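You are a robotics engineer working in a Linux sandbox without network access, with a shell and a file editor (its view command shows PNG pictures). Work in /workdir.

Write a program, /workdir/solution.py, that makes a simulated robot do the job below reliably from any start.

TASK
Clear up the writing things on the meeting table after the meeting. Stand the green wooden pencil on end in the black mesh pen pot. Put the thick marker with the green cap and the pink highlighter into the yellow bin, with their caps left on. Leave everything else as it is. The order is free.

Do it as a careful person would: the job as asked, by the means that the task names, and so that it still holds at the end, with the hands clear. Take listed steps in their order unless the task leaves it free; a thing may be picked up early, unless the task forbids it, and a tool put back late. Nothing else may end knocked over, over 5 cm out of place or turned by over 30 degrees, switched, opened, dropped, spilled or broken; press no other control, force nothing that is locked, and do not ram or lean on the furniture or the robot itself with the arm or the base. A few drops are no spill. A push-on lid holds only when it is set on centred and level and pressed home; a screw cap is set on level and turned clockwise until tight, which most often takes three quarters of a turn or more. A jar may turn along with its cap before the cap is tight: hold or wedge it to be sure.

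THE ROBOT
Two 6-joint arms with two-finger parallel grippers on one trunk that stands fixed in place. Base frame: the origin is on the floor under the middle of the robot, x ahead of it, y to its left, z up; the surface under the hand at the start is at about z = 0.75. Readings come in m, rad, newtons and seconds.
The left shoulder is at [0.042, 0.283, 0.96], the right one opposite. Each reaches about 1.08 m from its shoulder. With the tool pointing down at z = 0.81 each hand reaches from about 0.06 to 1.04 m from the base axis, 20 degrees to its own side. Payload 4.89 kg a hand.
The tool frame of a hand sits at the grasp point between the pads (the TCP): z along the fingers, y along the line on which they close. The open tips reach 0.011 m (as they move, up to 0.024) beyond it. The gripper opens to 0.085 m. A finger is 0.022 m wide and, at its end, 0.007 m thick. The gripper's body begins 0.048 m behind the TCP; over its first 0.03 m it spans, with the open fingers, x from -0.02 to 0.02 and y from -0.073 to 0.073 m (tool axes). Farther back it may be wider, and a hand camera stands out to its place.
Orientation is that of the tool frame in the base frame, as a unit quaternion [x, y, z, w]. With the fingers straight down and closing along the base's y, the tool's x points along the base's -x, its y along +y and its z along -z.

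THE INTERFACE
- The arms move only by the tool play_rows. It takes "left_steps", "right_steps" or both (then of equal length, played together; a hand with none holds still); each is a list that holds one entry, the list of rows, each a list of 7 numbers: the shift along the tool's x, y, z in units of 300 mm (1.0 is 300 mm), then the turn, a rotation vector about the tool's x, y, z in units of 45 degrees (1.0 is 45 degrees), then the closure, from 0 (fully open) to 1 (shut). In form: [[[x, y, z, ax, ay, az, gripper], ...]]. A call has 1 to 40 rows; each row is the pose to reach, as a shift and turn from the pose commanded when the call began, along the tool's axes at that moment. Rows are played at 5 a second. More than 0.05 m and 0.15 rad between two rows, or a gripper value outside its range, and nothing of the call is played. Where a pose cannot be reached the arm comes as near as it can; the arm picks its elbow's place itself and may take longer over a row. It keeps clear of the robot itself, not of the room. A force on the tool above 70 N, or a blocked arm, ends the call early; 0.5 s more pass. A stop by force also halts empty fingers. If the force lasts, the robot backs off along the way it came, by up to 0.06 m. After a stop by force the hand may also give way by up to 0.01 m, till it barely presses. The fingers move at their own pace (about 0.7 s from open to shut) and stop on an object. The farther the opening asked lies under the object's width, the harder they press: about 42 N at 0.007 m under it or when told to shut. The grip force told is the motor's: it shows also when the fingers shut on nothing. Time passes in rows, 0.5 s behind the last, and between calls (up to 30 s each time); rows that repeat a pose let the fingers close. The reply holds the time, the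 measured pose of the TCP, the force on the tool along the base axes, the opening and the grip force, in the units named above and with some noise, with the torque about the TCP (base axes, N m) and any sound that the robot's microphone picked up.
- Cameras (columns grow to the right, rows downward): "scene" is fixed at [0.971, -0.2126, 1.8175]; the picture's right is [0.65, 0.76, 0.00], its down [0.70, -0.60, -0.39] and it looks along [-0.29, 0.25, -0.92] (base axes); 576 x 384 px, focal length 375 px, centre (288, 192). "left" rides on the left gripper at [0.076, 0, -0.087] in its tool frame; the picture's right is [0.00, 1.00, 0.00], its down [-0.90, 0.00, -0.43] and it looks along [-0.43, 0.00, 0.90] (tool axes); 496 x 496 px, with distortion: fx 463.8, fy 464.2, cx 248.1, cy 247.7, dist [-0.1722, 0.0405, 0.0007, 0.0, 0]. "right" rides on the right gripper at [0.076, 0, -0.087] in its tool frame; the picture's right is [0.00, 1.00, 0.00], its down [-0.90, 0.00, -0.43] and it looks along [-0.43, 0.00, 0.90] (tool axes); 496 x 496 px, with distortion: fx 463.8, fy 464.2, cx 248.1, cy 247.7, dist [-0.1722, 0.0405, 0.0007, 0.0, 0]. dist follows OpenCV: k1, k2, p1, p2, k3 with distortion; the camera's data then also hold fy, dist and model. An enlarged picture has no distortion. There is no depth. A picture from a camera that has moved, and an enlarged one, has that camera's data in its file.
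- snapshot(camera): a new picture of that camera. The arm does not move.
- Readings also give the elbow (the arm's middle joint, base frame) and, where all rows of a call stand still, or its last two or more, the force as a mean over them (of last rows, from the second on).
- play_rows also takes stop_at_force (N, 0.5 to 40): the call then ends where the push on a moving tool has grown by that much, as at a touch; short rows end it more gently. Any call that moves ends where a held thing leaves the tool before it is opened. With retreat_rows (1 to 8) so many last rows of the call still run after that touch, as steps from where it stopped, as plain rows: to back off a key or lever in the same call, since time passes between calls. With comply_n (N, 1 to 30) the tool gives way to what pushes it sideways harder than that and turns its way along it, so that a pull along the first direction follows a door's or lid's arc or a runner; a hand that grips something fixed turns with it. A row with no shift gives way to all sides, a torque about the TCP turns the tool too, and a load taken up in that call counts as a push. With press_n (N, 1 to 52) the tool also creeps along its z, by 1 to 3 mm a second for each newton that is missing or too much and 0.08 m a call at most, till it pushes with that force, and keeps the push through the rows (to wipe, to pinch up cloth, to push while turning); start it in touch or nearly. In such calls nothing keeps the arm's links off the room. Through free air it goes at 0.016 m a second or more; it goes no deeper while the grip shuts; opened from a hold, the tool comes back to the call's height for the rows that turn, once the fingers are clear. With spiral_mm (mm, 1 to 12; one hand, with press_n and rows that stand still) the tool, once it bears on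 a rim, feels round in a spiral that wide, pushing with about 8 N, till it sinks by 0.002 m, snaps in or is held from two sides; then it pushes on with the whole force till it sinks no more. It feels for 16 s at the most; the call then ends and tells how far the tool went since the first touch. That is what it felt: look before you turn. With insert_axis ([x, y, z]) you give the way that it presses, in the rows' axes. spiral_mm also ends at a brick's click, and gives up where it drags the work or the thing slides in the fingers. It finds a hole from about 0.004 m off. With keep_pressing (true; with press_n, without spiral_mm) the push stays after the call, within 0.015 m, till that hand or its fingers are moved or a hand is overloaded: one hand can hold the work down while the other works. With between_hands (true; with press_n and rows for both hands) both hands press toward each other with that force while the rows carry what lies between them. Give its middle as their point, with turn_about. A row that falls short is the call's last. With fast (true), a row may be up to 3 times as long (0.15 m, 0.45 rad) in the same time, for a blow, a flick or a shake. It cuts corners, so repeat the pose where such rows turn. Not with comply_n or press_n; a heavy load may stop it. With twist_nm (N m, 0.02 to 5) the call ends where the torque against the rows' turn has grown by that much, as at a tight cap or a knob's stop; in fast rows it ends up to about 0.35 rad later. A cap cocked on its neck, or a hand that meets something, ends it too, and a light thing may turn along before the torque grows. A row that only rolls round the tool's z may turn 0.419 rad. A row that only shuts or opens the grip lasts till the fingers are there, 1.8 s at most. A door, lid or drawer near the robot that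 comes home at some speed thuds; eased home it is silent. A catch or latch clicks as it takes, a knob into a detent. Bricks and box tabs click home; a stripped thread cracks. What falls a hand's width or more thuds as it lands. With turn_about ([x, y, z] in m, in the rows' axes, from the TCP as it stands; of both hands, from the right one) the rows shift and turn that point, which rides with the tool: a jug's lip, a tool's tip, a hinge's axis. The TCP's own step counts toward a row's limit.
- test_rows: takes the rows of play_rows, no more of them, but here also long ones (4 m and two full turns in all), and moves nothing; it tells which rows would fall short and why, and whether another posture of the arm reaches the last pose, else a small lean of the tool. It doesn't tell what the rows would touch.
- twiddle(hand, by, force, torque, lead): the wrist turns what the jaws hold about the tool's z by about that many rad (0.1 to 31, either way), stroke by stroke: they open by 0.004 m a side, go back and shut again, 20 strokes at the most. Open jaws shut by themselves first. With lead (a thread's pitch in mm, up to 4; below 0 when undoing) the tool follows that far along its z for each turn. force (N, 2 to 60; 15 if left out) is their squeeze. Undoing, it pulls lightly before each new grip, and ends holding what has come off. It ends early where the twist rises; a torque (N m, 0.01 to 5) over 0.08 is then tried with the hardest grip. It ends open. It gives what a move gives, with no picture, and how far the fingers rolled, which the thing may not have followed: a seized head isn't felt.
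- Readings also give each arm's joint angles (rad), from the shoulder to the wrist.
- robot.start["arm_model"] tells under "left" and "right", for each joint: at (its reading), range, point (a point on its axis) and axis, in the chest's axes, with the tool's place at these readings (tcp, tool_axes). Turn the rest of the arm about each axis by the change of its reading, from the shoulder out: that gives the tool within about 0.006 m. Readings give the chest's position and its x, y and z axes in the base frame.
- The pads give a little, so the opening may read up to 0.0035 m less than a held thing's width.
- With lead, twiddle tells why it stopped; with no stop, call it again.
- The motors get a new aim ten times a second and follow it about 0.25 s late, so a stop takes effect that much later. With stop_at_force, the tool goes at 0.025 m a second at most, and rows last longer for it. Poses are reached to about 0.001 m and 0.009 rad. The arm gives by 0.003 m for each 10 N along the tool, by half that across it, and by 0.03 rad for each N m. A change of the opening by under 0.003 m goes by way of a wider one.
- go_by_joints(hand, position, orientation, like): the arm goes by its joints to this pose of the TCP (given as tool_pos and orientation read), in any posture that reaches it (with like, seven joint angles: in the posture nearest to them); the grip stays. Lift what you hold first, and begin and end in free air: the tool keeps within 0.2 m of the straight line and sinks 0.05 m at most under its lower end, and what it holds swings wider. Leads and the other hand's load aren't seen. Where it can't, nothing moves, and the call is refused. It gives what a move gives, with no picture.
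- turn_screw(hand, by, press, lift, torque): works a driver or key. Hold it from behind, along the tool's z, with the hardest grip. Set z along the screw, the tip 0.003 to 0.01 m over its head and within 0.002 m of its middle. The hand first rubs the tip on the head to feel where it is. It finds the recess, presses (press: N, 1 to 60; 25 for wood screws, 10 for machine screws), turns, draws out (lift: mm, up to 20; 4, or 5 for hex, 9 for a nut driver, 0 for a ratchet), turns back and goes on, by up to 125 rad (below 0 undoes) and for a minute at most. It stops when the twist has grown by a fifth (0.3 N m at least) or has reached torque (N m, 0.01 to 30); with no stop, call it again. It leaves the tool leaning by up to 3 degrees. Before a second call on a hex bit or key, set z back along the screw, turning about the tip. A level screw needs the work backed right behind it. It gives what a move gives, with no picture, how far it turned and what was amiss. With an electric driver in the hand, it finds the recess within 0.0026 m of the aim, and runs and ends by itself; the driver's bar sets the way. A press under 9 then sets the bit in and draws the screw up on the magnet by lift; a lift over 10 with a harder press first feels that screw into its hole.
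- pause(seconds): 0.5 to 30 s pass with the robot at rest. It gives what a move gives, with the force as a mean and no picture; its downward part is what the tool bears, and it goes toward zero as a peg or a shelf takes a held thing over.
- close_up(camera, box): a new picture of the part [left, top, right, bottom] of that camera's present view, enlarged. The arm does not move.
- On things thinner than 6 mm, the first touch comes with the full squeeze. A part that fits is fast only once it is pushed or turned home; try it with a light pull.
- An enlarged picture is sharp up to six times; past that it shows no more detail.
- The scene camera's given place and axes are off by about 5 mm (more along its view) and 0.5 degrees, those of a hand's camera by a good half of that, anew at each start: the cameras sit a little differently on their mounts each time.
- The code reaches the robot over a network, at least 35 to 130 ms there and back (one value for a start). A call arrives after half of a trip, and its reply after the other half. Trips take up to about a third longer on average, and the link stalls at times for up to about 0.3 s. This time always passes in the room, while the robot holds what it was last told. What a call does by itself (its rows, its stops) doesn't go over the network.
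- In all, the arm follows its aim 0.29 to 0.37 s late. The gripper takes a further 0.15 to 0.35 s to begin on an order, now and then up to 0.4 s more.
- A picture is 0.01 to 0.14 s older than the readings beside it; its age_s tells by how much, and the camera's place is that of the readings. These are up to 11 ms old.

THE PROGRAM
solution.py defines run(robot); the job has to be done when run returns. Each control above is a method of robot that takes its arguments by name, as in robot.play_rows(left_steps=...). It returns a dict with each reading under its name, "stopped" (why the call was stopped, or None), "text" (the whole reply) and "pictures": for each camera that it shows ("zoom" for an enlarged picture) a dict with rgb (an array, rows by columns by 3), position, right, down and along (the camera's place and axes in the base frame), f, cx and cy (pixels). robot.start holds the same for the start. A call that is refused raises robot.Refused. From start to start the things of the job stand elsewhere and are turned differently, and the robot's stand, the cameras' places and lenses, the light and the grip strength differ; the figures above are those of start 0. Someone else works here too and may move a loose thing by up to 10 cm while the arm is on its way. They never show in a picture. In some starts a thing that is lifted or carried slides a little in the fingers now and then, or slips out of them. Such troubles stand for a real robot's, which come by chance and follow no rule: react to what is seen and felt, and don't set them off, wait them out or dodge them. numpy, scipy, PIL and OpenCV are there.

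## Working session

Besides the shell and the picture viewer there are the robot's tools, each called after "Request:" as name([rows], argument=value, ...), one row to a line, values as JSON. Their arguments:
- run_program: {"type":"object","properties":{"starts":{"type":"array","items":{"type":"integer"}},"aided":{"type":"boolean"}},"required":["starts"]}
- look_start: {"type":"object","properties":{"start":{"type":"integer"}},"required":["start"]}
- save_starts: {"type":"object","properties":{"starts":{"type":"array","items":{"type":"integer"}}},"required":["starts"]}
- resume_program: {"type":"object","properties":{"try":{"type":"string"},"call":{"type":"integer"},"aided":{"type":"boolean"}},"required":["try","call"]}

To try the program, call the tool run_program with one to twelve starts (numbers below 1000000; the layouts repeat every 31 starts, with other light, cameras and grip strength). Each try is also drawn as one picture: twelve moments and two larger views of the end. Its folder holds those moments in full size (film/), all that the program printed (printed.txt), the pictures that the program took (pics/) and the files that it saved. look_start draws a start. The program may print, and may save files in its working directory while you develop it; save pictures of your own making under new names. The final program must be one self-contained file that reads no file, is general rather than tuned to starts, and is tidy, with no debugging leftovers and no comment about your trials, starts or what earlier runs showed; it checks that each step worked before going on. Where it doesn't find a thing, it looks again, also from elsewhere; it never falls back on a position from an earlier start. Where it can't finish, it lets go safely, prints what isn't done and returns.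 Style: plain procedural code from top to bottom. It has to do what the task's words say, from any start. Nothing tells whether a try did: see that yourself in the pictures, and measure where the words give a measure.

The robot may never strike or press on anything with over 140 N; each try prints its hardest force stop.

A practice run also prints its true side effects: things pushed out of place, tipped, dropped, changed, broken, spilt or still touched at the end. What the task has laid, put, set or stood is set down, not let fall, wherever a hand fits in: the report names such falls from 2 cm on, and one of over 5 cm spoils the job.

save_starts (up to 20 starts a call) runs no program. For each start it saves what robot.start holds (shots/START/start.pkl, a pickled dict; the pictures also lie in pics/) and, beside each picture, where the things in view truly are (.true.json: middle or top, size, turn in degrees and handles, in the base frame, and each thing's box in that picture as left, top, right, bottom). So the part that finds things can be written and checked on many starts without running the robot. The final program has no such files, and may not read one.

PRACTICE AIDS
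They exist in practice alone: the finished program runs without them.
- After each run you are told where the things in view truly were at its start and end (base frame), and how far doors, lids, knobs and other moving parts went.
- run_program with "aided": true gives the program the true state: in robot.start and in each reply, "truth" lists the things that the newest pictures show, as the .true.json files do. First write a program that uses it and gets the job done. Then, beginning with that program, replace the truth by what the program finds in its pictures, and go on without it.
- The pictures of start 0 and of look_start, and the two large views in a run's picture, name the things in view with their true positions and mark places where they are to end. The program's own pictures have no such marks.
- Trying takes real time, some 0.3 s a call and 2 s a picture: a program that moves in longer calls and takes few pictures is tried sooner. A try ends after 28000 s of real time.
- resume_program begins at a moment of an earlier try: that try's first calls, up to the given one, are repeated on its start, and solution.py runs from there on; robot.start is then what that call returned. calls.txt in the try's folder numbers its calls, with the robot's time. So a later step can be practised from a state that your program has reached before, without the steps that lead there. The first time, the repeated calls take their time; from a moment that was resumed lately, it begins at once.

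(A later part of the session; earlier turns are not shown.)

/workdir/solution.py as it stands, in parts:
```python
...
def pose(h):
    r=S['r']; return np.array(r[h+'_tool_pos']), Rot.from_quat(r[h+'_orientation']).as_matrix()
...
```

View /workdir/dev/m1.png

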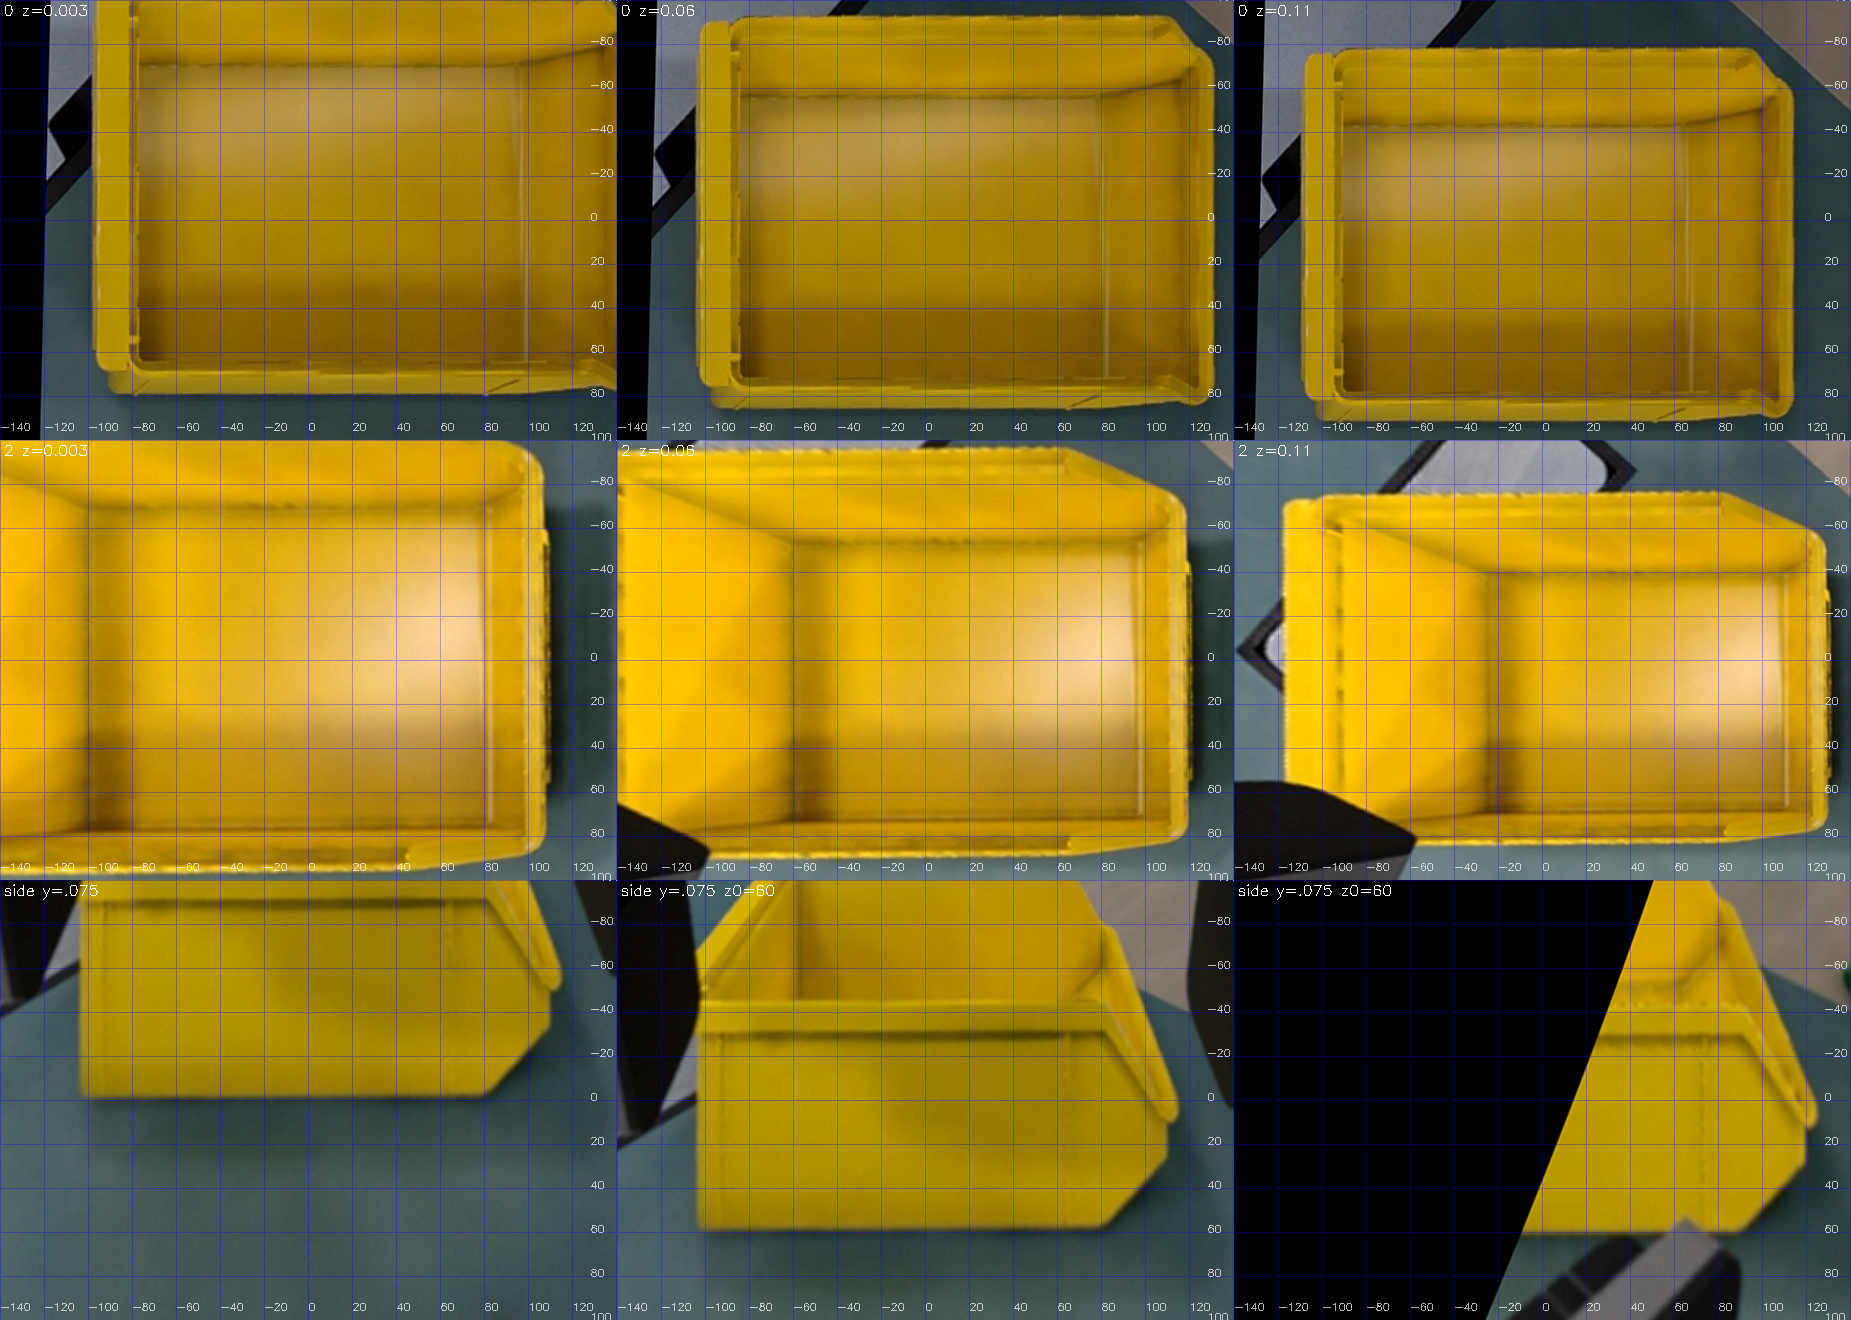

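```bash
cd /workdir; cat > dev/kin.py <<'E'
import numpy as np
from scipy.spatial.transform import Rotation as Rot
UP=np.array([0,0,1.])
TABLE=0.75
def unit(v): return v/np.maximum(np.linalg.norm(v,axis=-1,keepdims=True),1e-9)
def dot(a,b): return (a*b).sum(-1)
def arm_geometry(start,hand):
    m=start['arm_model'][hand]; P=np.array(m['point']); A=np.array(m['axis'])
    def apart(a,b): 
        d=P[b]-P[a]; return np.linalg.norm(d-A[1]*(d@A[1]))
    return dict(base=P[0]+start['chest position'],side=np.sign(P[0][1]),upper=apart(1,3),fore=apart(3,4),link=apart(4,6)if 0 else abs((P[6]-P[5])@A[5]),
        offset=abs((P[6]-P[0])@A[1]),tool=abs((np.array(m['tcp'])-P[5])@A[6]),range=np.array(m['range']))
def posture(g,p,R):
    z=R[...,2]; W=p-g['tool']*z; d=W-g['base']
    r=np.hypot(d[...,0],d[...,1]); az=np.arctan2(d[...,1],d[...,0])+g['side']*np.arcsin(np.clip(g['offset']/r,-1,1))
    u=np.stack([np.cos(az),np.sin(az),0*az],-1); n=np.cross(UP,u)
    a=unit(np.cross(z,n))
    w1=d-g['link']*a
    D=np.hypot(dot(w1,u),w1[...,2])
    roll=-g['side']*np.arctan2(dot(np.cross(-a,R[...,0]),z),dot(-a,R[...,0]))
    return dict(D=D,roll=roll,sideways=dot(z,n),az=az,a=a)
if __name__=='__main__':
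    import pickle
    s=pickle.load(open('shots/0/start.pkl','rb'))
    for h in ('left','right'):
        g=arm_geometry(s,h); print(g)
        print(posture(g,np.array(s[h+'_tool_pos']),Rot.from_quat(s[h+'_orientation']).as_matrix()),s[h+'_joint angles'])
    print(posture(g,np.array([0.8507, -0.3614, 1.0989]),Rot.from_quat([0.795, 0.059, 0.598, 0.082]).as_matrix()), np.sqrt(.425**2+.392**2+2*.425*.392*np.cos(1.73)))
E
python3 dev/kin.py
cat > dev/plan1.py <<'E'
import sys; sys.path.insert(0,'dev')
from kin import *
import pickle,json,time
def chain(a,b,r):
    a,b=np.array(a,float),np.array(b,float); n=int(np.ceil(np.linalg.norm(b-a)/(1.3*r)))+1
    return np.c_[np.linspace(a,b,n),np.full(n,r)]
def hand_spheres(o):
    h=o*500; S=[]
    for s in (-1,1):
        for x in (-5,5): S.append(chain([x,s*(h+6),18],[x,s*(h+6),-20],6.5))
        for x in (-5,5): S.append(chain([x,s*(h+17),-27],[x,s*58,-70],8))
        S.append(chain([0,s*25,-85],[0,s*50,-78],15))
    S.append(chain([0,0,-35],[0,0,-90],21))
    S.append(chain([0,0,-125],[0,0,-205],41))
    S.append(chain([-40,0,-98],[-40,0,-110],19))
    S.append(chain([81,0,-101],[45,0,-122],19))
    return np.vstack(S)/1000
def bin_dist(P):
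    x,y,z=P[...,0],np.abs(P[...,1]),P[...,2]
    outer=np.maximum.reduce([y-0.081,-0.119-x,x-0.119,z-0.11,(x-0.119)*0.827+(z-0.059)*0.563])
    cav=np.maximum.reduce([y-0.071,-0.096-x,x-0.108,(x-0.083)*0.76-(z-0.003)*0.65])
    return np.maximum(outer,-cav)
def evalc(X,g,binp,S):
    bx,by,psi,tau,phi,gap,beta,s,lam=X.T
    c,sn=np.cos(binp[2]),np.sin(binp[2]); B=np.array([[c,-sn,0],[sn,c,0],[0,0,1]])
    Rp=Rot.from_euler('ZYX',np.c_[psi,tau,phi]).as_matrix()
    Rg=Rot.from_euler('YX',np.c_[beta,np.full(len(X),np.pi)]).as_matrix()
    R=Rp@Rg
    fall=gap+0.07*np.abs(np.sin(tau))
    cen=np.c_[bx,by,0.003+0.0085+fall]
    # tcp in pen frame
    tz=0.001+0.024*np.cos(beta)+0.011*np.abs(np.sin(beta))-0.0085
    t=np.c_[s-0.016*Rg[:,0,2],0*s,tz]
    p=cen+(Rp@t[...,None])[...,0]
    P=p[:,None]+S[:,:3]@R.transpose(0,2,1)
    pen=cen[:,None]+np.linspace(-0.063,0.063,8)[:,None]*Rp[:,None,:,0]
    P=np.concatenate([P,pen],1).astype('f4'); rad=np.r_[S[:,3],np.full(8,0.0085)].astype('f4')
    floor=(P[:,:len(S),2]-S[:,3]).min(1)-0.003
    out=unit(UP*(1-lam[:,None])-R[:,:,2]*lam[:,None]).astype('f4')
    cl=np.min([(bin_dist(P+d*out[:,None])-rad).min(1)+d*0.0 for d in (0,0.02,0.04,0.06,0.08,0.1)],0)
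    pw=p@B.T+[binp[0],binp[1],TABLE]; Rw=B@R
    q=posture(g,pw,Rw); q2=posture(g,pw+0.13*out@B.T,Rw)
    reach=0.812-np.maximum(q['D'],q2['D'])
    sc=np.minimum(cl,0.02)+3*np.minimum(reach,0)+3*np.minimum(floor,0)-0.3*fall-3*np.maximum(fall-0.014,0)-0.004*beta**2+0.1*np.minimum(2.95-np.abs(q['roll']),0)+0.1*np.minimum(0.75-np.abs(q['sideways']),0)
    return sc,cl,reach,fall,np.degrees(np.arccos(-Rw[:,2,2]))
def search(f,lo,hi,n=4000,it=14):
    rng=np.random.default_rng(0); lo,hi=np.array(lo),np.array(hi)
    X=rng.uniform(lo,hi,(n,len(lo))); sc=f(X)
    for k in range(it):
        i=np.argsort(-sc)[:max(8,int(100*0.8**k))]; X,sc=X[i],sc[i]
        Y=np.clip(X[rng.integers(len(X),size=800)]+rng.normal(size=(800,len(lo)))*(hi-lo)*0.1*0.85**k*rng.uniform(0.2,1,(800,1)),lo,hi)
        X=np.r_[X,Y]; sc=np.r_[sc,f(Y)]
    return X[np.argmax(sc)]
S=hand_spheres(0.027); print(len(S))
for st in range(20):
    s=pickle.load(open(f'shots/{st}/start.pkl','rb'))
    t=[t for t in json.load(open(f'shots/{st}/pics/000_scene.true.json'))['things'] if t['name']=='parts bin'][0]
    binp=[*t['centre'][:2],np.radians(t['yaw'])]
    for h in ('left','right'):
        g=arm_geometry(s,h); t0=time.time()
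        x=search(lambda X:evalc(X,g,binp,S)[0],[-0.06,-0.06,-np.pi,-0.2,-0.9,0,-0.6,-0.045,0],[0.06,0.06,np.pi,0.2,0.9,0.014,0.6,0.045,1])
        r=[float(v[0]) for v in evalc(x[None],g,binp,S)]
        print(st,h,'cl %.0f reach %.0f fall %.0f lean %.0f'%(r[1]*1e3,r[2]*1e3,r[3]*1e3,r[4]),'xy',np.round(x[:2]*1e3),'psi,tau,phi,beta',np.round(np.degrees(x[[2,3,4,6]])),'s',round(x[7]*1e3),'lam %.1f'%x[8],'%.1fs'%(time.time()-t0))
E
python3 dev/plan1.py
```

```text
{'base': array([0.0599, 0.4201, 0.9597]), 'side': np.float64(1.0), 'upper': np.float64(0.4249784646919091), 'fore': np.float64(0.39203506200239124), 'link': np.float64(0.10008796), 'offset': np.float64(0.13399383999999998), 'tool': np.float64(0.24200133), 'range': array([[-2.96706,  2.96706],
       [-1.65806,  1.95477],
       [ 0.     ,  0.     ],
       [ 0.03491,  2.86234],
       [-1.15192,  4.76475],
       [-2.96706,  2.96706],
       [-3.05433,  3.05433]])}
{'D': np.float64(0.5873165668932342), 'roll': np.float64(0.1327605871747327), 'sideways': np.float64(0.0), 'az': np.float64(-0.1327605871747327), 'a': array([ 0.99120025, -0.13237094,  0.        ])} [0.133, -0.037, 0.0, 1.539, 1.503, 1.571, 0.133]
{'base': array([ 0.0599, -0.4199,  0.9597]), 'side': np.float64(-1.0), 'upper': np.float64(0.42498301242689734), 'fore': np.float64(0.3920495630512782), 'link': np.float64(0.09995878000000005), 'offset': np.float64(0.13404343999999999), 'tool': np.float64(0.24210458), 'range': array([[-2.96706,  2.96706],
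       [-1.65806,  1.95477],
       [ 0.     ,  0.     ],
       [ 0.03491,  2.86234],
       [-1.15192,  4.76475],
       [-2.96706,  2.96706],
       [-3.05433,  3.05433]])}
{'D': np.float64(0.6179732699759782), 'roll': np.float64(0.23050864184910824), 'sideways': np.float64(0.0), 'az': np.float64(0.23050864184910824), 'a': array([0.97355031, 0.22847274, 0.        ])} [0.23, 0.065, 0.0, 1.428, 1.492, 1.571, 0.23]
{'D': np.float64(0.5308801229744177), 'roll': np.float64(2.9181567059058158), 'sideways': np.float64(0.046381362206734666), 'az': np.float64(-0.11040210432849012), 'a': array([ 0.26986221, -0.029915  ,  0.96243414])} 0.5305338230361504
66
0 left cl 19 reach 31 fall 5 lean 22 xy [-17.  -0.] psi,tau,phi,beta [-136.   -2.  -16.  -13.] s -2 lam 0.1 0.3s
0 right cl 2 reach 1 fall 14 lean 28 xy [ 30. -14.] psi,tau,phi,beta [-34.  -4. -26.  -8.] s 30 lam 0.3 0.2s
1 left cl 18 reach 10 fall 4 lean 19 xy [16. -0.] psi,tau,phi,beta [-45.  -3.  13. -10.] s 1 lam 0.6 0.2s
1 right cl 8 reach 13 fall 10 lean 22 xy [-7. 26.] psi,tau,phi,beta [173.  -4. -20.  13.] s 40 lam 0.3 0.2s
2 left cl 15 reach -0 fall 13 lean 26 xy [-21. -10.] psi,tau,phi,beta [145.   1.  25. -10.] s -19 lam 0.2 0.2s
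2 right cl 13 reach 1 fall 7 lean 31 xy [ -3. -11.] psi,tau,phi,beta [-38.  -2.   0. -29.] s 28 lam 0.4 0.2s
3 left cl 7 reach 0 fall 12 lean 35 xy [-9. 45.] psi,tau,phi,beta [ -9.   8.  33. -25.] s 25 lam 0.3 0.2s
3 right cl 5 reach 0 fall 11 lean 38 xy [-27.  16.] psi,tau,phi,beta [40. -5. 38.  4.] s 42 lam 0.4 0.2s
4 left cl 13 reach 0 fall 8 lean 21 xy [ 4. -9.] psi,tau,phi,beta [-140.   -7.   18.   -4.] s 39 lam 0.4 0.2s
4 right cl 14 reach 1 fall 8 lean 30 xy [21. -1.] psi,tau,phi,beta [-50.  -5.  22. -15.] s 13 lam 0.6 0.2s
5 left cl 1 reach 0 fall 12 lean 30 xy [ -8. -18.] psi,tau,phi,beta [180.  -6.  16.  32.] s 19 lam 0.4 0.2s
5 right cl 12 reach 0 fall 10 lean 32 xy [23.  3.] psi,tau,phi,beta [-49.   7.  28. -23.] s 13 lam 0.3 0.2s
6 left cl 10 reach 0 fall 6 lean 25 xy [-15.  22.] psi,tau,phi,beta [-158.    4.  -25.   -5.] s -39 lam 0.2 0.2s
6 right cl 19 reach 34 fall 6 lean 24 xy [-19.   0.] psi,tau,phi,beta [-136.   -4.  -18.  -12.] s -4 lam 0.1 0.2s
7 left cl 18 reach 27 fall 7 lean 18 xy [-5.  0.] psi,tau,phi,beta [-135.   -5.  -14.   -6.] s -3 lam 0.2 0.2s
7 right cl 18 reach 15 fall 8 lean 25 xy [-19.  -2.] psi,tau,phi,beta [137.  -0.  20. -15.] s -7 lam 0.5 0.2s
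8 left cl 19 reach 36 fall 6 lean 26 xy [-18.  -0.] psi,tau,phi,beta [136.  -2.  18. -17.] s 0 lam 0.4 0.2s
8 right cl 15 reach 1 fall 7 lean 21 xy [10. -4.] psi,tau,phi,beta [-138.   -5.   -3.  -16.] s 23 lam 0.4 0.2s
9 left cl 18 reach 36 fall 3 lean 27 xy [-16.   1.] psi,tau,phi,beta [136.  -1.  14. -22.] s 11 lam 0.1 0.2s
9 right cl -5 reach 30 fall 0 lean 12 xy [-11.  58.] psi,tau,phi,beta [90.  0.  2. 11.] s 37 lam 0.0 0.2s
10 left cl 18 reach 6 fall 3 lean 20 xy [-6. -0.] psi,tau,phi,beta [-136.   -2.  -14.  -13.] s 1 lam 0.2 0.2s
10 right cl 18 reach 22 fall 3 lean 30 xy [-18.   1.] psi,tau,phi,beta [137.  -2.  16. -23.] s 12 lam 0.1 0.2s
11 left cl 15 reach 10 fall 7 lean 37 xy [22.  1.] psi,tau,phi,beta [ 47.  -0. -19. -32.] s 32 lam 0.1 0.2s
11 right cl 14 reach 0 fall 3 lean 25 xy [12.  6.] psi,tau,phi,beta [ 42.   2.   5. -27.] s 39 lam 0.3 0.2s
12 left cl 13 reach 1 fall 5 lean 26 xy [13. -9.] psi,tau,phi,beta [-141.   -0.   -0.  -26.] s 26 lam 0.6 0.2s
12 right cl 10 reach 0 fall 3 lean 31 xy [-20.  -5.] psi,tau,phi,beta [-46.  -2.   0. -29.] s 37 lam 0.3 0.2s
13 left cl 15 reach 1 fall 4 lean 25 xy [13. -6.] psi,tau,phi,beta [ 41.  -1. -17. -18.] s 12 lam 0.3 0.3s
13 right cl 18 reach 6 fall 7 lean 21 xy [18.  0.] psi,tau,phi,beta [-44.  -5.  15. -10.] s -1 lam 0.6 0.2s
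14 left cl 14 reach 0 fall 10 lean 24 xy [-7.  5.] psi,tau,phi,beta [-136.   -7.  -22.   -4.] s -6 lam 0.2 0.2s
14 right cl 5 reach 1 fall 7 lean 16 xy [8. 1.] psi,tau,phi,beta [-1.  2. -0. 14.] s 45 lam 0.6 0.2s
15 left cl 9 reach 0 fall 9 lean 26 xy [ 8. 11.] psi,tau,phi,beta [138.  -0. -25.  -8.] s 38 lam 0.4 0.2s
15 right cl 19 reach 58 fall 3 lean 22 xy [-19.  -0.] psi,tau,phi,beta [-136.   -1.  -15.  -16.] s 1 lam 0.0 0.2s
16 left cl 14 reach 0 fall 9 lean 30 xy [-16.  -1.] psi,tau,phi,beta [131.  -5.  26. -11.] s 3 lam 0.2 0.3s
16 right cl 18 reach 5 fall 8 lean 8 xy [-12.  -0.] psi,tau,phi,beta [-45.  -5.   4.  -2.] s 4 lam 0.2 0.3s
17 left cl 14 reach 0 fall 8 lean 32 xy [-8. -3.] psi,tau,phi,beta [-41.  -2.   4. -29.] s 37 lam 0.3 0.3s
17 right cl 18 reach 40 fall 5 lean 20 xy [14.  0.] psi,tau,phi,beta [-44.  -3.  14. -11.] s -2 lam 0.5 0.3s
18 left cl 18 reach 4 fall 4 lean 19 xy [-18.   0.] psi,tau,phi,beta [ 44.  -0.  -2. -19.] s 25 lam 0.0 0.2s
18 right cl 17 reach 1 fall 7 lean 25 xy [-22.   3.] psi,tau,phi,beta [-139.   -1.  -20.  -14.] s -8 lam 0.7 0.2s
19 left cl 9 reach -0 fall 7 lean 27 xy [  9. -14.] psi,tau,phi,beta [-142.   -4.   25.   -4.] s 40 lam 0.6 0.2s
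19 right cl 19 reach 46 fall 5 lean 18 xy [ 9. -0.] psi,tau,phi,beta [-44.   3.  12. -16.] s 0 lam 0.4 0.2s
```

```bash
cd /workdir; cat > dev/p0_head.py <<'E'
"""Clear up the writing things: both markers into the yellow bin, the pencil into the pen pot.

The things are found in the pictures by their colours and shapes.  Each grasp is planned
together with the pose that sets the pen down, against simple models of the hand, the bin
and the pot.  Every step is checked by sight or by feel, and done again if it failed.
"""
import cv2
import numpy as np
from scipy.optimize import least_squares
from scipy.spatial.transform import Rotation

UP = np.array([0.0, 0.0, 1.0])
HANDS = ("left", "right")
FULL_OPENING = 0.085
TABLE_GUESS = 0.75

# Length and radius of each pen, and where it may be gripped (from its middle toward its cap or point).
PENS = {
    "marker": dict(length=0.141, radius=0.0085, grip=(-0.045, 0.010)),
    "highlighter": dict(length=0.141, radius=0.0085, grip=(-0.045, 0.010)),
    "pencil": dict(length=0.172, radius=0.0037, grip=(0.035, 0.050)),
}
POT_RADIUS, POT_HEIGHT, POT_FLOOR = 0.040, 0.098, 0.004
BIN_FLOOR = 0.003


# ---------------------------------------------------------------- geometry

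def dot(a, b):
    return (a * b).sum(-1)


def unit(v):
    return v / np.maximum(np.linalg.norm(v, axis=-1, keepdims=True), 1e-9)


def heading(angle):
    """The level unit vector at this angle from the base's x."""
    return np.stack([np.cos(angle), np.sin(angle), np.zeros_like(angle)], -1)


def turns(axes, *angles):
    """Rotation matrices for turns about the named moving axes."""
    return Rotation.from_euler(axes, np.stack(np.broadcast_arrays(*angles), -1)).as_matrix()


def apply(R, v):
    return (R @ v[..., None])[..., 0]


def angle_between(Ra, Rb):
    return float(Rotation.from_matrix(Ra.T @ Rb).magnitude())


def search(score, low, high, first=None):
    """The point of a box with the highest score: random samples, then ever closer ones round the best."""
    rng = np.random.default_rng(0)
    low, high = np.array(low, float), np.array(high, float)
    X = rng.uniform(low, high, (500 * len(low), len(low)))
    if first is not None:
        X[0] = np.clip(first, low, high)
    scores = score(X)
    for k in range(18):
        keep = np.argsort(-scores)[:max(8, int(120 * 0.8 ** k))]
        X, scores = X[keep], scores[keep]
        count = 70 * len(low)
        spread = (high - low) * 0.12 * 0.85 ** k * rng.uniform(0.2, 1, (count, 1))
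        Y = np.clip(X[rng.integers(len(X), size=count)] + spread * rng.normal(size=spread.shape), low, high)
        X, scores = np.r_[X, Y], np.r_[scores, score(Y)]
    return X[np.argmax(scores)], float(scores.max())


# ---------------------------------------------------------------- the arms and hands

def arm_geometry(start, hand):
    """Base point and link lengths of one arm."""
    model = start["arm_model"][hand]
    point, axis = np.array(model["point"]), np.array(model["axis"])
    flat = point - np.outer(point @ axis[1], axis[1])
    return dict(base=point[0] + start["chest position"], side=np.sign(point[0][1]),
                span=np.linalg.norm(flat[3] - flat[1]) + np.linalg.norm(flat[4] - flat[3]),
                link=abs((point[6] - point[5]) @ axis[5]), offset=abs((point[6] - point[0]) @ axis[1]),
                tool=abs((np.array(model["tcp"]) - point[5]) @ axis[6]), roll_limit=model["range"][6][1])


def wrist_of(arm, p, z):
    """For a TCP at p pointing along z: the wrist's middle, the normal of the arm's plane and the wrist link."""
    wrist = p - arm["tool"] * z
    d = wrist - arm["base"]
    swing = np.arcsin(np.clip(arm["offset"] / np.hypot(d[..., 0], d[..., 1]), -1, 1))
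    normal = heading(np.arctan2(d[..., 1], d[..., 0]) + arm["side"] * swing + np.pi / 2)
    return wrist, normal, unit(np.cross(z, normal))


def roll_of(arm, p, R):
    """The last joint's angle at a pose, up to its sign."""
    link = wrist_of(arm, p, R[..., 2])[2]
    return np.arctan2(dot(link, R[..., 1]), -dot(link, R[..., 0]))


def orientation_with_roll(arm, p, z, roll):
    link = wrist_of(arm, p, z)[2]
    x = -link * np.cos(roll)[..., None] - np.cross(z, link) * np.sin(roll)[..., None]
    return np.stack([x, np.cross(z, x), z], -1)


def out_of_reach(arm, p, R):
    """By about how many metres a pose lies outside what the arm does with ease; 0 within."""
    wrist, normal, link = wrist_of(arm, p, R[..., 2])
    d = wrist - arm["link"] * link - arm["base"]
    stretch = np.sqrt(np.maximum(dot(d, d) - dot(d, normal) ** 2, 0))
    return (np.maximum(stretch - (arm["span"] - 0.006), 0) + np.maximum(0.3 - stretch, 0)
            + 0.1 * np.maximum(np.abs(roll_of(arm, p, R)) - (arm["roll_limit"] - 0.12), 0)
            + 0.1 * np.maximum(np.abs(dot(R[..., 2], normal)) - 0.75, 0)
            + 0.1 * np.maximum(R[..., 2, 2] + 0.35, 0))


def tip_reach(opening):
    """How far the finger tips stand out beyond the TCP."""
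    return 0.024 - 0.057 + np.sqrt(0.057 ** 2 - (opening / 2 - 0.006) ** 2)


def ball_chain(a, b, radius):
    count = int(np.ceil(np.linalg.norm(np.subtract(b, a)) / (1.3 * radius))) + 1
    return np.c_[np.linspace(a, b, count), np.full(count, radius)]


def hand_balls(opening):
    """Balls (x, y, z, radius; tool frame) that fill the fingers, the gripper's body and its camera."""
    half, back = 500 * opening, 1000 * (tip_reach(opening) - 0.024)
    chains = [([0, 0, -35 + 2 * back], [0, 0, -90], 21), ([0, 0, -125], [0, 0, -205], 41),
              ([-40, 0, -98], [-40, 0, -110], 19), ([81, 0, -101], [45, 0, -122], 19)]
    for side in (-1, 1):
        chains.append(([0, side * 25, -85], [0, side * 50, -78 + back], 15))
        for x in (-5, 5):
            chains.append(([x, side * (half + 6), 18 + back], [x, side * (half + 6), -20 + back], 6.5))
            chains.append(([x, side * (half + 19), -27 + back], [x, side * (56 + half / 6), -70 + 1.5 * back], 8))
    return np.vstack([ball_chain(*chain) for chain in chains]) / 1000


def body_balls(arm, p, R, opening):
    """Middles and radii of the balls of hand and wrist at a pose, or at many poses."""
    balls = hand_balls(opening)
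    wrist, normal, link = wrist_of(arm, p, R[..., 2])
    joint = wrist - arm["link"] * link
    joints = np.stack([wrist, joint, joint + arm["side"] * 0.11 * normal], -2)
    middles = p[..., None, :] + balls[:, :3] @ np.swapaxes(R, -1, -2)
    return np.concatenate([middles, joints], -2), np.r_[balls[:, 3], 0.06, 0.06, 0.06]


# ---------------------------------------------------------------- the things on the table

def in_bin_frame(world, points):
    """Points in the bin's frame: from the middle of its foot, x toward its low front."""
    x, y, yaw = world["bin"]
    return (points - [x, y, world["table"]]) @ turns("ZYX", yaw, 0, 0)


def bin_distance(world, points):
    """Distance from the bin's walls."""
    local = in_bin_frame(world, points).astype(np.float32)
    x, y, z = local[..., 0], np.abs(local[..., 1]), local[..., 2]
    outside = np.maximum.reduce([y - 0.081, np.abs(x) - 0.119, z - 0.11, 0.827 * (x - 0.119) + 0.563 * (z - 0.059)])
    hollow = np.maximum.reduce([y - 0.071, -0.096 - x, x - 0.108, 0.76 * (x - 0.083) - 0.65 * (z - BIN_FLOOR)])
    return np.maximum(outside, -hollow)


def pot_distance(world, points):
    d = points - [*world["pot"], world["table"]]
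    return np.maximum(np.hypot(d[..., 0], d[..., 1]) - POT_RADIUS - 0.002, d[..., 2] - POT_HEIGHT)


def pen_distance(world, name, points):
    middle, axis = world[name]
    half = PENS[name]["length"] / 2 - PENS[name]["radius"]
    d = points - middle
    along = d @ axis
    beside = np.maximum(dot(d, d) - along ** 2, 0)
    return np.sqrt(beside + np.maximum(np.abs(along) - half, 0) ** 2) - PENS[name]["radius"]


def clearance(world, middles, radii, skip=()):
    """The least gap between these balls and the known things.  A pen may be passed more closely."""
    gaps = [np.full(middles.shape[:-1], 1.0)]
    for name in ("bin", "pot", *PENS):
        if name in skip or world[name] is None:
            continue
        if name == "bin":
            gaps.append(bin_distance(world, middles))
        elif name == "pot":
            gaps.append(pot_distance(world, middles))
        else:
            gaps.append(pen_distance(world, name, middles) + 0.008)
    return (np.minimum.reduce(gaps) - radii).min(-1)


def pen_balls(name, middle, axis):
    pen = PENS[name]
    along = np.linspace(-1, 1, 11) * (pen["length"] / 2 - pen["radius"])
    return middle[..., None, :] + along[:, None] * axis[..., None, :], np.full(11, pen["radius"])


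def lies_in_bin(world, name):
    if world[name] is None or world["bin"] is None:
        return False
    x, y, z = in_bin_frame(world, world[name][0])
    return abs(x) < 0.1 and abs(y) < 0.07 and z < 0.06

E
cat > dev/p1_move.py <<'E'

# ---------------------------------------------------------------- moving

def pose_of(world, hand):
    now = world["now"]
    return np.array(now[hand + "_tool_pos"]), Rotation.from_quat(now[hand + "_orientation"]).as_matrix()


def opening_of(world, hand):
    return world["now"][hand + "_opening"]


def play(world, hand, positions, orientations, **options):
    """Lead the hand through these poses, a row each.  False if a call was stopped on the way."""
    closure = 1 - world["opening"][hand] / FULL_OPENING
    done = 0
    while done < len(positions):
        p, R = pose_of(world, hand)
        shifts = (positions[done:done + 40] - p) @ R / 0.3
        spins = Rotation.from_matrix(R.T @ orientations[done:done + 40]).as_rotvec() / (np.pi / 4)
        rows = np.c_[shifts, spins, np.full(len(shifts), closure)]
        rows = rows[:max(1, int(np.cumprod(np.linalg.norm(spins, axis=1) < 2.6).sum()))]
        world["now"] = world["robot"].play_rows(**{hand + "_steps": [rows.tolist()]}, **options)
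        done += len(rows)
        reached, turned = pose_of(world, hand)
        if (world["now"]["stopped"] or np.linalg.norm(reached - positions[done - 1]) > 0.012
                or angle_between(turned, orientations[done - 1]) > 0.04):
            return False
    return True


def move_straight(world, hand, p, R=None, step=0.03, **options):
    p0, R0 = pose_of(world, hand)
    spin = np.zeros(3) if R is None else Rotation.from_matrix(R0.T @ R).as_rotvec()
    count = int(max(np.linalg.norm(p - p0) / step, np.linalg.norm(spin) / 0.08)) + 1
    share = np.arange(1, count + 1)[:, None] / count
    return play(world, hand, p0 + share * (p - p0), R0 @ Rotation.from_rotvec(share * spin).as_matrix(), **options)


def move_gently(world, hand, p, R=None, step=0.005):
    """A slow straight move that ends at a touch.  Returns how far short of p it ended."""
    move_straight(world, hand, p, R, step=step, stop_at_force=4)
    return float(np.linalg.norm(pose_of(world, hand)[0] - p))


def set_opening(world, hand, opening):
    world["opening"][hand] = opening
    p, R = pose_of(world, hand)
    play(world, hand, np.array([p] * 4), np.array([R] * 4))


def room_along(world, hand, p, R):
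    """The least gap that the hand and what it holds keep from the table and the things, for each pose."""
    middles, radii = body_balls(world["arms"][hand], p, R, max(world["opening"][hand], 0.02))
    held = world["held"][hand]
    if held:
        pen, pen_radii = pen_balls(held["name"], p + apply(R, held["middle"]), apply(R, held["axis"]))
        middles, radii = np.concatenate([middles, pen], -2), np.r_[radii, pen_radii]
    return np.minimum(clearance(world, middles, radii), (middles[..., 2] - radii).min(-1) - world["table"])


def travel(world, hand, p, R):
    """Go through free air to a pose, in an arc as high as needed, with the last joint within its range."""
    arm = world["arms"][hand]
    p0, R0 = pose_of(world, hand)
    roll0, roll1 = roll_of(arm, p0, R0), roll_of(arm, p, R)
    share = (1 - np.cos(np.linspace(0, np.pi, 400))) / 2
    z = unit(R0[:, 2] + share[:, None] * (R[:, 2] - R0[:, 2]))
    best = None
    for rise in (0.0, 0.04, 0.08, 0.13, 0.2):
        path = p0 + share[:, None] * (p - p0) + rise * np.sin(np.pi * share)[:, None] * UP
        turned = orientation_with_roll(arm, path, z, roll0 + share * (roll1 - roll0))
        room = room_along(world, hand, path[::8], turned[::8])
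        wanted = min(0.03, room[0] - 0.002, room[-1] - 0.002)
        merit = min(room.min(), wanted) - out_of_reach(arm, path, turned).max()
        if best is None or merit > best[0] + 1e-4:
            best = merit, path, turned
    _, path, turned = best
    spins = Rotation.from_matrix(np.swapaxes(turned[:-1], 1, 2) @ turned[1:]).magnitude()
    pace = max(np.linalg.norm(np.diff(path, axis=0), axis=1).max() / 0.042, spins.max() / 0.11)
    picks = np.linspace(0, 399, int(399 * pace) + 2).round().astype(int)[1:]
    return play(world, hand, path[picks], turned[picks])


def park(world, hand):
    """Take an empty hand up and aside, out of the other's way and out of the scene camera's view."""
    arm = world["arms"][hand]
    spot = arm["base"] + [0.45, 0.0, 0.2]
    if np.linalg.norm(pose_of(world, hand)[0] - spot) > 0.02:
        world["opening"][hand] = FULL_OPENING
        travel(world, hand, spot, orientation_with_roll(arm, spot, -UP, np.array(0.0)))

E
cat > dev/p3_plan.py <<'E'

# ---------------------------------------------------------------- planning

HOVER = 0.13        # the hand waits and looks this far from where it grips or lets go
EASY_GAP = 0.018    # a wider gap than this is no better


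def jaw_opening(name, spare):
    return 2 * PENS[name]["radius"] + spare


def grasp_poses(world, name, X):
    """Tool poses that grip the lying pen, the finger tips just over what it lies on.

    X holds the place along the pen, the tool's pitch along it, and by its sign the camera's side.
    Also returned: the pen's middle and axis in the tool frame.
    """
    middle, axis = world[name]
    place, pitch, flip = X.T
    R = turns("ZYX", np.arctan2(axis[1], axis[0]) + np.pi * (flip < 0), pitch, np.pi)
    depth = 0.024 * np.cos(pitch) + 0.011 * np.abs(np.sin(pitch))
    p = middle + place[:, None] * axis - 0.017 * R[:, :, 2]
    p[:, 2] = middle[2] - PENS[name]["radius"] + 0.0007 + depth
    back = np.swapaxes(R, 1, 2)
    return p, R, apply(back, middle - p), apply(back, axis)


def grasp_merit(world, hand, name, X):
    """Up to EASY_GAP for a grasp in reach and with room for the hand, below 0 for one that can't be made."""
    arm = world["arms"][hand]
    p, R = grasp_poses(world, name, X)[:2]
    out = unit(UP - R[:, :, 2])
    middles, radii = body_balls(arm, p, R, jaw_opening(name, 0.022))
    room = np.min([clearance(world, middles + d * out[:, None], radii, [name]) for d in (0, 0.03, 0.06, 0.1)], 0)
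    upper = radii > 0.01
    low = (middles[:, upper, 2] - radii[upper]).min(1) - world["table"]
    far = np.maximum(out_of_reach(arm, p, R), out_of_reach(arm, p + HOVER * out, R))
    return np.minimum(np.minimum(room, low), EASY_GAP) - 3 * far


def tool_poses(pen_middle, pen_frame, held_middle, held_axis):
    """Tool poses that put the held pen at these frames (x along the pen, y along the jaws)."""
    across = unit(np.array([0.0, 1.0, 0.0]) - held_axis[..., 1:2] * held_axis)
    across = across * np.where(np.cross(held_axis, across)[..., 2:] > 0, -1, 1)
    R = pen_frame @ np.stack([held_axis, across, np.cross(held_axis, across)], -2)
    return pen_middle - apply(R, held_middle), R


def place_limits(world, goal):
    """The ranges of the numbers that describe a placing; see place_poses."""
    if goal == "bin":
        return [-0.07, -0.06, -np.pi, -0.2, -0.9, 0.0, 0.0], [0.07, 0.06, np.pi, 0.2, 0.9, 0.022, 1.0]
    if goal == "pot":
        return [-np.pi, 0.0, -np.pi], [np.pi, 0.2, np.pi]
    return [0.62, -0.3, -np.pi], [0.82, 0.3, np.pi]


def place_poses(world, name, goal, held_middle, held_axis, X):
    """Tool poses that set the pen down, the way out from each, and what speaks against each (in metres).

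    bin:   X holds the pen's place in the bin, its yaw, tilt and roll, its height and the slant of the way out.
    pot:   X holds the way the pencil leans, its lean and its roll.
    table: X holds the pen's place and yaw.
    """
    pen = PENS[name]
    if goal == "bin":
        x, y, yaw, tilt, roll, gap, slant = X.T
        fall = gap + pen["length"] / 2 * np.abs(np.sin(tilt))
        middle = np.c_[x, y, BIN_FLOOR + pen["radius"] + fall] @ turns("ZYX", world["bin"][2], 0, 0).T
        middle += [*world["bin"][:2], world["table"]]
        p, R = tool_poses(middle, turns("ZYX", world["bin"][2] + yaw, tilt, roll), held_middle, held_axis)
        out = unit((1 - slant[:, None]) * UP - slant[:, None] * R[:, :, 2])
        return p, R, out, 0.3 * fall + 1.5 * np.maximum(fall - 0.013, 0)
    if goal == "pot":
        way, lean, roll = X.T
        frame = turns("ZYX", way, lean - np.pi / 2, roll)
        middle = [*world["pot"], world["table"] + POT_FLOOR] + pen["length"] / 2 * frame[:, :, 0]
        top_first = np.where(dot(held_middle, held_axis) < 0, 1, -1)[..., None]
        p, R = tool_poses(middle, frame, held_middle, held_axis * top_first)
        cost = 0.03 * np.abs(lean - 0.14) + 0.01 * (1 + R[:, 2, 2]) + 0.01 * np.maximum(-R[:, 2, 0], 0)
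        return p, R, np.tile(UP, (len(X), 1)), cost - 0.002
    x, y, yaw = X.T
    middle = np.c_[x, y, np.full(len(X), world["table"] + pen["radius"] + 0.001)]
    p, R = tool_poses(middle, turns("ZYX", yaw, 0, 0), held_middle, held_axis)
    room = clearance(world, *pen_balls(name, middle, heading(yaw)), [name])
    cost = 0.02 * np.hypot(x - 0.68, y) + 0.2 * np.maximum(0.07 - room, 0)
    return p, R, unit(UP - R[:, :, 2]), cost


def place_merit(world, hand, name, goal, held_middle, held_axis, X):
    """Like grasp_merit, for a placing with the pen held in this way."""
    arm = world["arms"][hand]
    p, R, out, cost = place_poses(world, name, goal, held_middle, held_axis, X)
    middles, radii = body_balls(arm, p, R, jaw_opening(name, 0.010))
    floor = world["table"] + (BIN_FLOOR if goal == "bin" else -0.002)
    sunk = np.maximum(floor - (middles[..., 2] - radii).min(1), 0)
    if goal != "pot":
        pen, pen_radii = pen_balls(name, p + apply(R, held_middle), apply(R, held_axis))
        middles, radii = np.concatenate([middles, pen], 1), np.r_[radii, pen_radii]
    room = np.min([clearance(world, middles + d * out[:, None], radii, [name])
                   for d in (0, 0.02, 0.04, 0.06, 0.08, 0.1)], 0)
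    far = np.maximum(out_of_reach(arm, p, R), out_of_reach(arm, p + HOVER * out, R))
    return np.minimum(room, EASY_GAP) - 3 * (far + sunk) - cost


def plan_grasp(world, hand, name, goal, anywhere=False):
    """The best grasp for taking the pen to the goal, with its merit.

    With anywhere, it is as if the pen lay handy: the merit is that of the placing alone.
    """
    def merit(X):
        held = grasp_poses(world, name, X[:, :3])[2:]
        placing = place_merit(world, hand, name, goal, *held, X[:, 3:])
        taking = EASY_GAP if anywhere else grasp_merit(world, hand, name, X[:, :3])
        liking = 0.006 * X[:, 1] ** 2 + 0.04 * np.abs(X[:, 0]) + 0.002 * (goal == "pot") * (X[:, 0] < 0)
        return np.minimum(taking, placing) + 0.2 * (np.maximum(taking, placing) - EASY_GAP) - liking

    near, far = PENS[name]["grip"]
    stretches = [(near, far)]
    if name == "pencil":
        stretches = [(near, far), (-far, -near)] if goal == "pot" else [(-far, far)]
    low, high = place_limits(world, goal)
    plans = [search(merit, [a, -0.55, flip, *low], [b, 0.55, flip, *high]) for a, b in stretches for flip in (-1, 1)]
    X, best = max(plans, key=lambda plan: plan[1])
    return X[:3], X[3:], best


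def plan_place(world, hand, goal, first=None):
    """The best placing of what the hand holds: its numbers, the tool's pose, the way out and the merit."""
    held = world["held"][hand]
    grip = held["name"], goal, held["middle"], held["axis"]

    def merit(X):
        change = 0 if first is None else 0.002 * np.minimum(np.linalg.norm(X - first, axis=1), 1)
        return place_merit(world, hand, *grip, X) - change

    X, best = search(merit, *place_limits(world, goal), first)
    p, R, out, _ = place_poses(world, *grip, X[None])
    return X, p[0], R[0], out[0], best


def plan_view(world, hand, target, distance):
    """A pose near the present one from which the hand's camera looks steeply down on the target, or None."""
    arm = world["arms"][hand]
    place, along = world["mounts"][hand]
    p0, R0 = pose_of(world, hand)
    roll0 = roll_of(arm, p0, R0)

    def poses(X):
        z = unit(np.c_[X[:, :2], -np.ones(len(X))])
        R = turns("ZYX", X[:, 2], 0, np.pi)
        x = unit(R[:, :, 0] - z * dot(z, R[:, :, 0])[:, None])
        R = np.stack([x, np.cross(z, x), z], -1)
        aim = unit(along + [0.1, 0, 0])
        return target - apply(R, place + distance * aim), R, apply(R, aim)

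    def merit(X):
        p, R, sight = poses(X)
        cramped = np.maximum(0.04 - room_along(world, hand, p, R), 0) + np.maximum(world["table"] + 0.15 - p[:, 2], 0)
        return (-100 * (out_of_reach(arm, p, R) + cramped) - 3 * (1 + sight[:, 2]) - (1 + R[:, 2, 2])
                - 0.08 * np.abs(roll_of(arm, p, R) - roll0))

    X, best = search(merit, [-1, -1, -np.pi], [1, 1, np.pi])
    p, R, _ = poses(X[None])
    return (p[0], R[0]) if best > -2.5 else None

E
cat > dev/aided1.py <<'E'

import pickle,time
LOG=[]
def snap(world,cam,tag):
    r=world['robot'].snapshot(camera=cam)
    LOG.append(dict(tag=tag,cam=cam,pic=r['pictures'][cam],truth=r.get('truth'),now={k:v for k,v in world['now'].items() if k not in('pictures','truth','text')},held=dict(world['held'])))
    take_truth(world,r['truth']); return r
def take_truth(world,truth):
    T={t['name']:t for t in truth}
    if 'parts bin' in T: world['bin']=np.array([*T['parts bin']['centre'][:2],np.radians(T['parts bin']['yaw'])])
    if 'pen pot' in T: world['pot']=np.array(T['pen pot']['centre'][:2])
    for n,k in (('marker','whiteboard marker'),('highlighter','highlighter'),('pencil','pencil')):
        if k in T:
            t=T[k]; a=heading(np.radians(t['yaw']))*(-1 if n=='pencil' else 1)
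            held=[h for h in HANDS if world['held'][h] and world['held'][h]['name']==n]
            if held:
                p,R=pose_of(world,held[0]); print('   in hand',n,np.round(R.T@(t['centre']-p),4),'model',np.round(world['held'][held[0]]['middle'],4),'tilt',t['tilt'],'model',round(np.degrees(np.arccos(abs((R@world['held'][held[0]]['axis'])[2]))),1))
            else:
                new=(np.array(t['centre'])+(0.0025*a if n!='pencil' else 0),a)
                if world[n] is not None and np.linalg.norm(world[n][0]-new[0])>0.003: print('   MOVED',n,world[n][0],t)
                world[n]=new
def st(world,h,tag):
    n=world['now']; print(tag,'t',n['t'],n[h+'_tool_pos'],'F',n[h+'_force'],'open',n[h+'_opening'],n[h+'_grip_force'],n['stopped'],n[h+'_joint angles'])
def run(robot):
    s=robot.start
    world=dict(robot=robot,now=s,table=TABLE_GUESS,arms={h:arm_geometry(s,h) for h in HANDS},opening={h:FULL_OPENING for h in HANDS},held={h:None for h in HANDS},mounts={},bin=None,pot=None,marker=None,highlighter=None,pencil=None)
    for h in HANDS:
        p,R=pose_of(world,h); c=s['pictures'][h]; world['mounts'][h]=(R.T@(c['position']-p),R.T@c['along'])
    take_truth(world,s['truth'])
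    try:
      for name,goal in (('marker','bin'),('highlighter','bin'),('pencil','pot')):
       for attempt in range(3):
        snap(world,'scene','scene')
        t0=time.process_time()
        plans={h:plan_grasp(world,h,name,goal) for h in HANDS}
        h=max(HANDS,key=lambda h:plans[h][2]); G,X,m=plans[h]
        print('==',name,h,{h:round(plans[h][2],4) for h in HANDS},np.round(G,3),np.round(X,3),round(time.process_time()-t0,1))
        park(world,HANDS[1-HANDS.index(h)])
        world['opening'][h]=FULL_OPENING
        v=plan_view(world,h,np.array([*world[goal][:2],0.8]),0.36); travel(world,h,*v); snap(world,h,'view '+goal)
        for k in range(3):
            p,R,hm,ha=[v[0] for v in grasp_poses(world,name,G[None])]; out=unit(UP-R[:,2])
            travel(world,h,p+HOVER*out,R); old=world[name][0]; snap(world,h,'hover '+name); st(world,h,'hover')
            if np.linalg.norm(old-world[name][0])<0.003: break
            G,X,m=plan_grasp(world,h,name,goal)
        o=jaw_opening(name,0.022); world['opening'][h]=o
        move_straight(world,h,p+0.04*out,R,step=0.02); snap(world,h,'low '+name); st(world,h,'low')
        move_gently(world,h,p+0.005*out,R)
        short=move_gently(world,h,p-0.006*UP,R,step=0.0015); st(world,h,'touch'); print('   touch dz',pose_of(world,h)[0]-p); print(world['now']['text'][-300:])
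        p1=pose_of(world,h)[0]; move_straight(world,h,p1+UP*(0.0007+tip_reach(2*PENS[name]['radius'])-tip_reach(o)),R); st(world,h,'back')
        set_opening(world,h,0); st(world,h,'grip')
        p1,R1=pose_of(world,h); world['held'][h]=dict(name=name,middle=R1.T@(world[name][0]-p1),axis=R1.T@world[name][1]); world[name]=None
        move_straight(world,h,p+HOVER*out,R,step=0.02); st(world,h,'lift'); snap(world,h,'lifted '+name); snap(world,'scene','lifted '+name)
        if opening_of(world,h)<0.003: world['held'][h]=None; continue
        v=plan_view(world,h,np.array([*world[goal][:2],0.8]),0.36); travel(world,h,*v); st(world,h,'view'); snap(world,h,'held view '+goal)
        X,p,R,out,m=plan_place(world,h,goal,X); print('   place',np.round(X,3),round(m,4))
        travel(world,h,p+HOVER*out,R); st(world,h,'over'); snap(world,h,'over '+goal); snap(world,'scene','over '+goal)
        if opening_of(world,h)<0.003: world['held'][h]=None; snap(world,'scene','lost'); continue
        X,p,R,out,m=plan_place(world,h,goal,X); move_straight(world,h,p+HOVER*out,R)
        short=move_gently(world,h,p-(0.006*UP if goal=='pot' else 0),R); st(world,h,'down %.4f'%short); snap(world,h,'down '+goal)
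        set_opening(world,h,jaw_opening(name,0.010)); world['held'][h]=None; st(world,h,'open')
        if goal=='pot': out=-R[:,2]
        move_gently(world,h,pose_of(world,h)[0]+HOVER*out,R); st(world,h,'out'); snap(world,h,'out '+goal)
        world['opening'][h]=FULL_OPENING
        v=plan_view(world,h,np.array([*world[goal][:2],0.8]),0.36); travel(world,h,*v); r=snap(world,h,'check '+goal); print(r['truth'])
        break
      for h in HANDS: park(world,h)
      snap(world,'scene','end')
    finally:
        pickle.dump(LOG,open('log.pkl','wb'))
E
cat dev/p0_head.py dev/p1_move.py dev/p3_plan.py dev/aided1.py > solution.py
cat > dev/t1.py <<'E'
import sys; sys.path.insert(0,'.')
from solution import *
import json
s=pickle.load(open('shots/0/start.pkl','rb'))
world=dict(robot=None,now=s,table=TABLE_GUESS,arms={h:arm_geometry(s,h) for h in HANDS},opening={h:FULL_OPENING for h in HANDS},held={h:None for h in HANDS},mounts={},bin=None,pot=None,marker=None,highlighter=None,pencil=None)
for h in HANDS:
    p,R=pose_of(world,h); c=s['pictures'][h]; world['mounts'][h]=(R.T@(c['position']-p),R.T@c['along'])
    r=roll_of(world['arms'][h],p,R); print(r,np.round(orientation_with_roll(world['arms'][h],p,R[:,2],r),3))
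take_truth(world,json.load(open('shots/0/pics/000_scene.true.json'))['things'])
for name,goal in (('marker','bin'),('highlighter','bin'),('pencil','pot'),('marker','table')):
    for h in HANDS:
        t0=time.time(); G,X,m=plan_grasp(world,h,name,goal); print(name,h,np.round(G,3),np.round(X,3),m,time.time()-t0)
        g=grasp_poses(world,name,G[None]); print(np.round(place_poses(world,name,goal,g[2],g[3],X[None])[1][0][:,2],2))
print(plan_view(world,'left',np.array([.95,.08,.8]),.36))
E
python3 dev/t1.py
```

```text
-0.13276058717473266 [[-1.  0.  0.]
 [ 0.  1.  0.]
 [-0.  0. -1.]]
0.2305086418491082 [[-1.  0.  0.]
 [ 0.  1.  0.]
 [-0.  0. -1.]]
marker left [ 0.    -0.249 -1.   ] [-0.006 -0.     0.759  0.     0.238  0.003  0.822] 0.016610792988953235 3.746037483215332
[ 0.25 -0.22 -0.94]
marker right [ 0.01 -0.55 -1.  ] [ 0.058  0.06   0.879  0.003 -0.153  0.     0.057] -0.28113584425570476 3.3539164066314697
[ 0.5   0.21 -0.84]
highlighter left [ 0.    -0.249 -1.   ] [-0.006 -0.     0.759  0.     0.238  0.003  0.822] 0.016610792988953235 3.3650784492492676
[ 0.25 -0.22 -0.94]
highlighter right [-0.001  0.343  1.   ] [ 2.80e-02 -1.00e-03  1.91e+00 -8.00e-03  2.78e-01  1.10e-02  5.80e-02] -0.001151597703007404 3.4000892639160156
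[ 0.37  0.2  -0.91]
pencil left [0.037 0.55  1.   ] [-1.329  0.14  -0.007] 0.013071770198351285 3.7198498249053955
[ 0.18 -0.75 -0.64]
pencil right [0.037 0.55  1.   ] [ 2.316  0.14  -0.009] 0.0130706174344949 3.7846007347106934
[-0.52  0.57 -0.64]
marker left [-0.     0.005  1.   ] [ 0.621 -0.029  1.919] 0.01667250218189712 2.0796494483947754
[ 0.   -0.01 -1.  ]
marker right [ 0.01 -0.55 -1.  ] [ 0.62  -0.028  1.921] -0.2757083622014288 1.9438517093658447
[ 0.18 -0.49 -0.85]
(array([0.91845401, 0.11304186, 1.05242477]), array([[ 0.01775223, -0.9920711 ,  0.12441781],
       [-0.95081958, -0.05523723, -0.30478019],
       [ 0.30923612, -0.11288836, -0.94426121]]))
```

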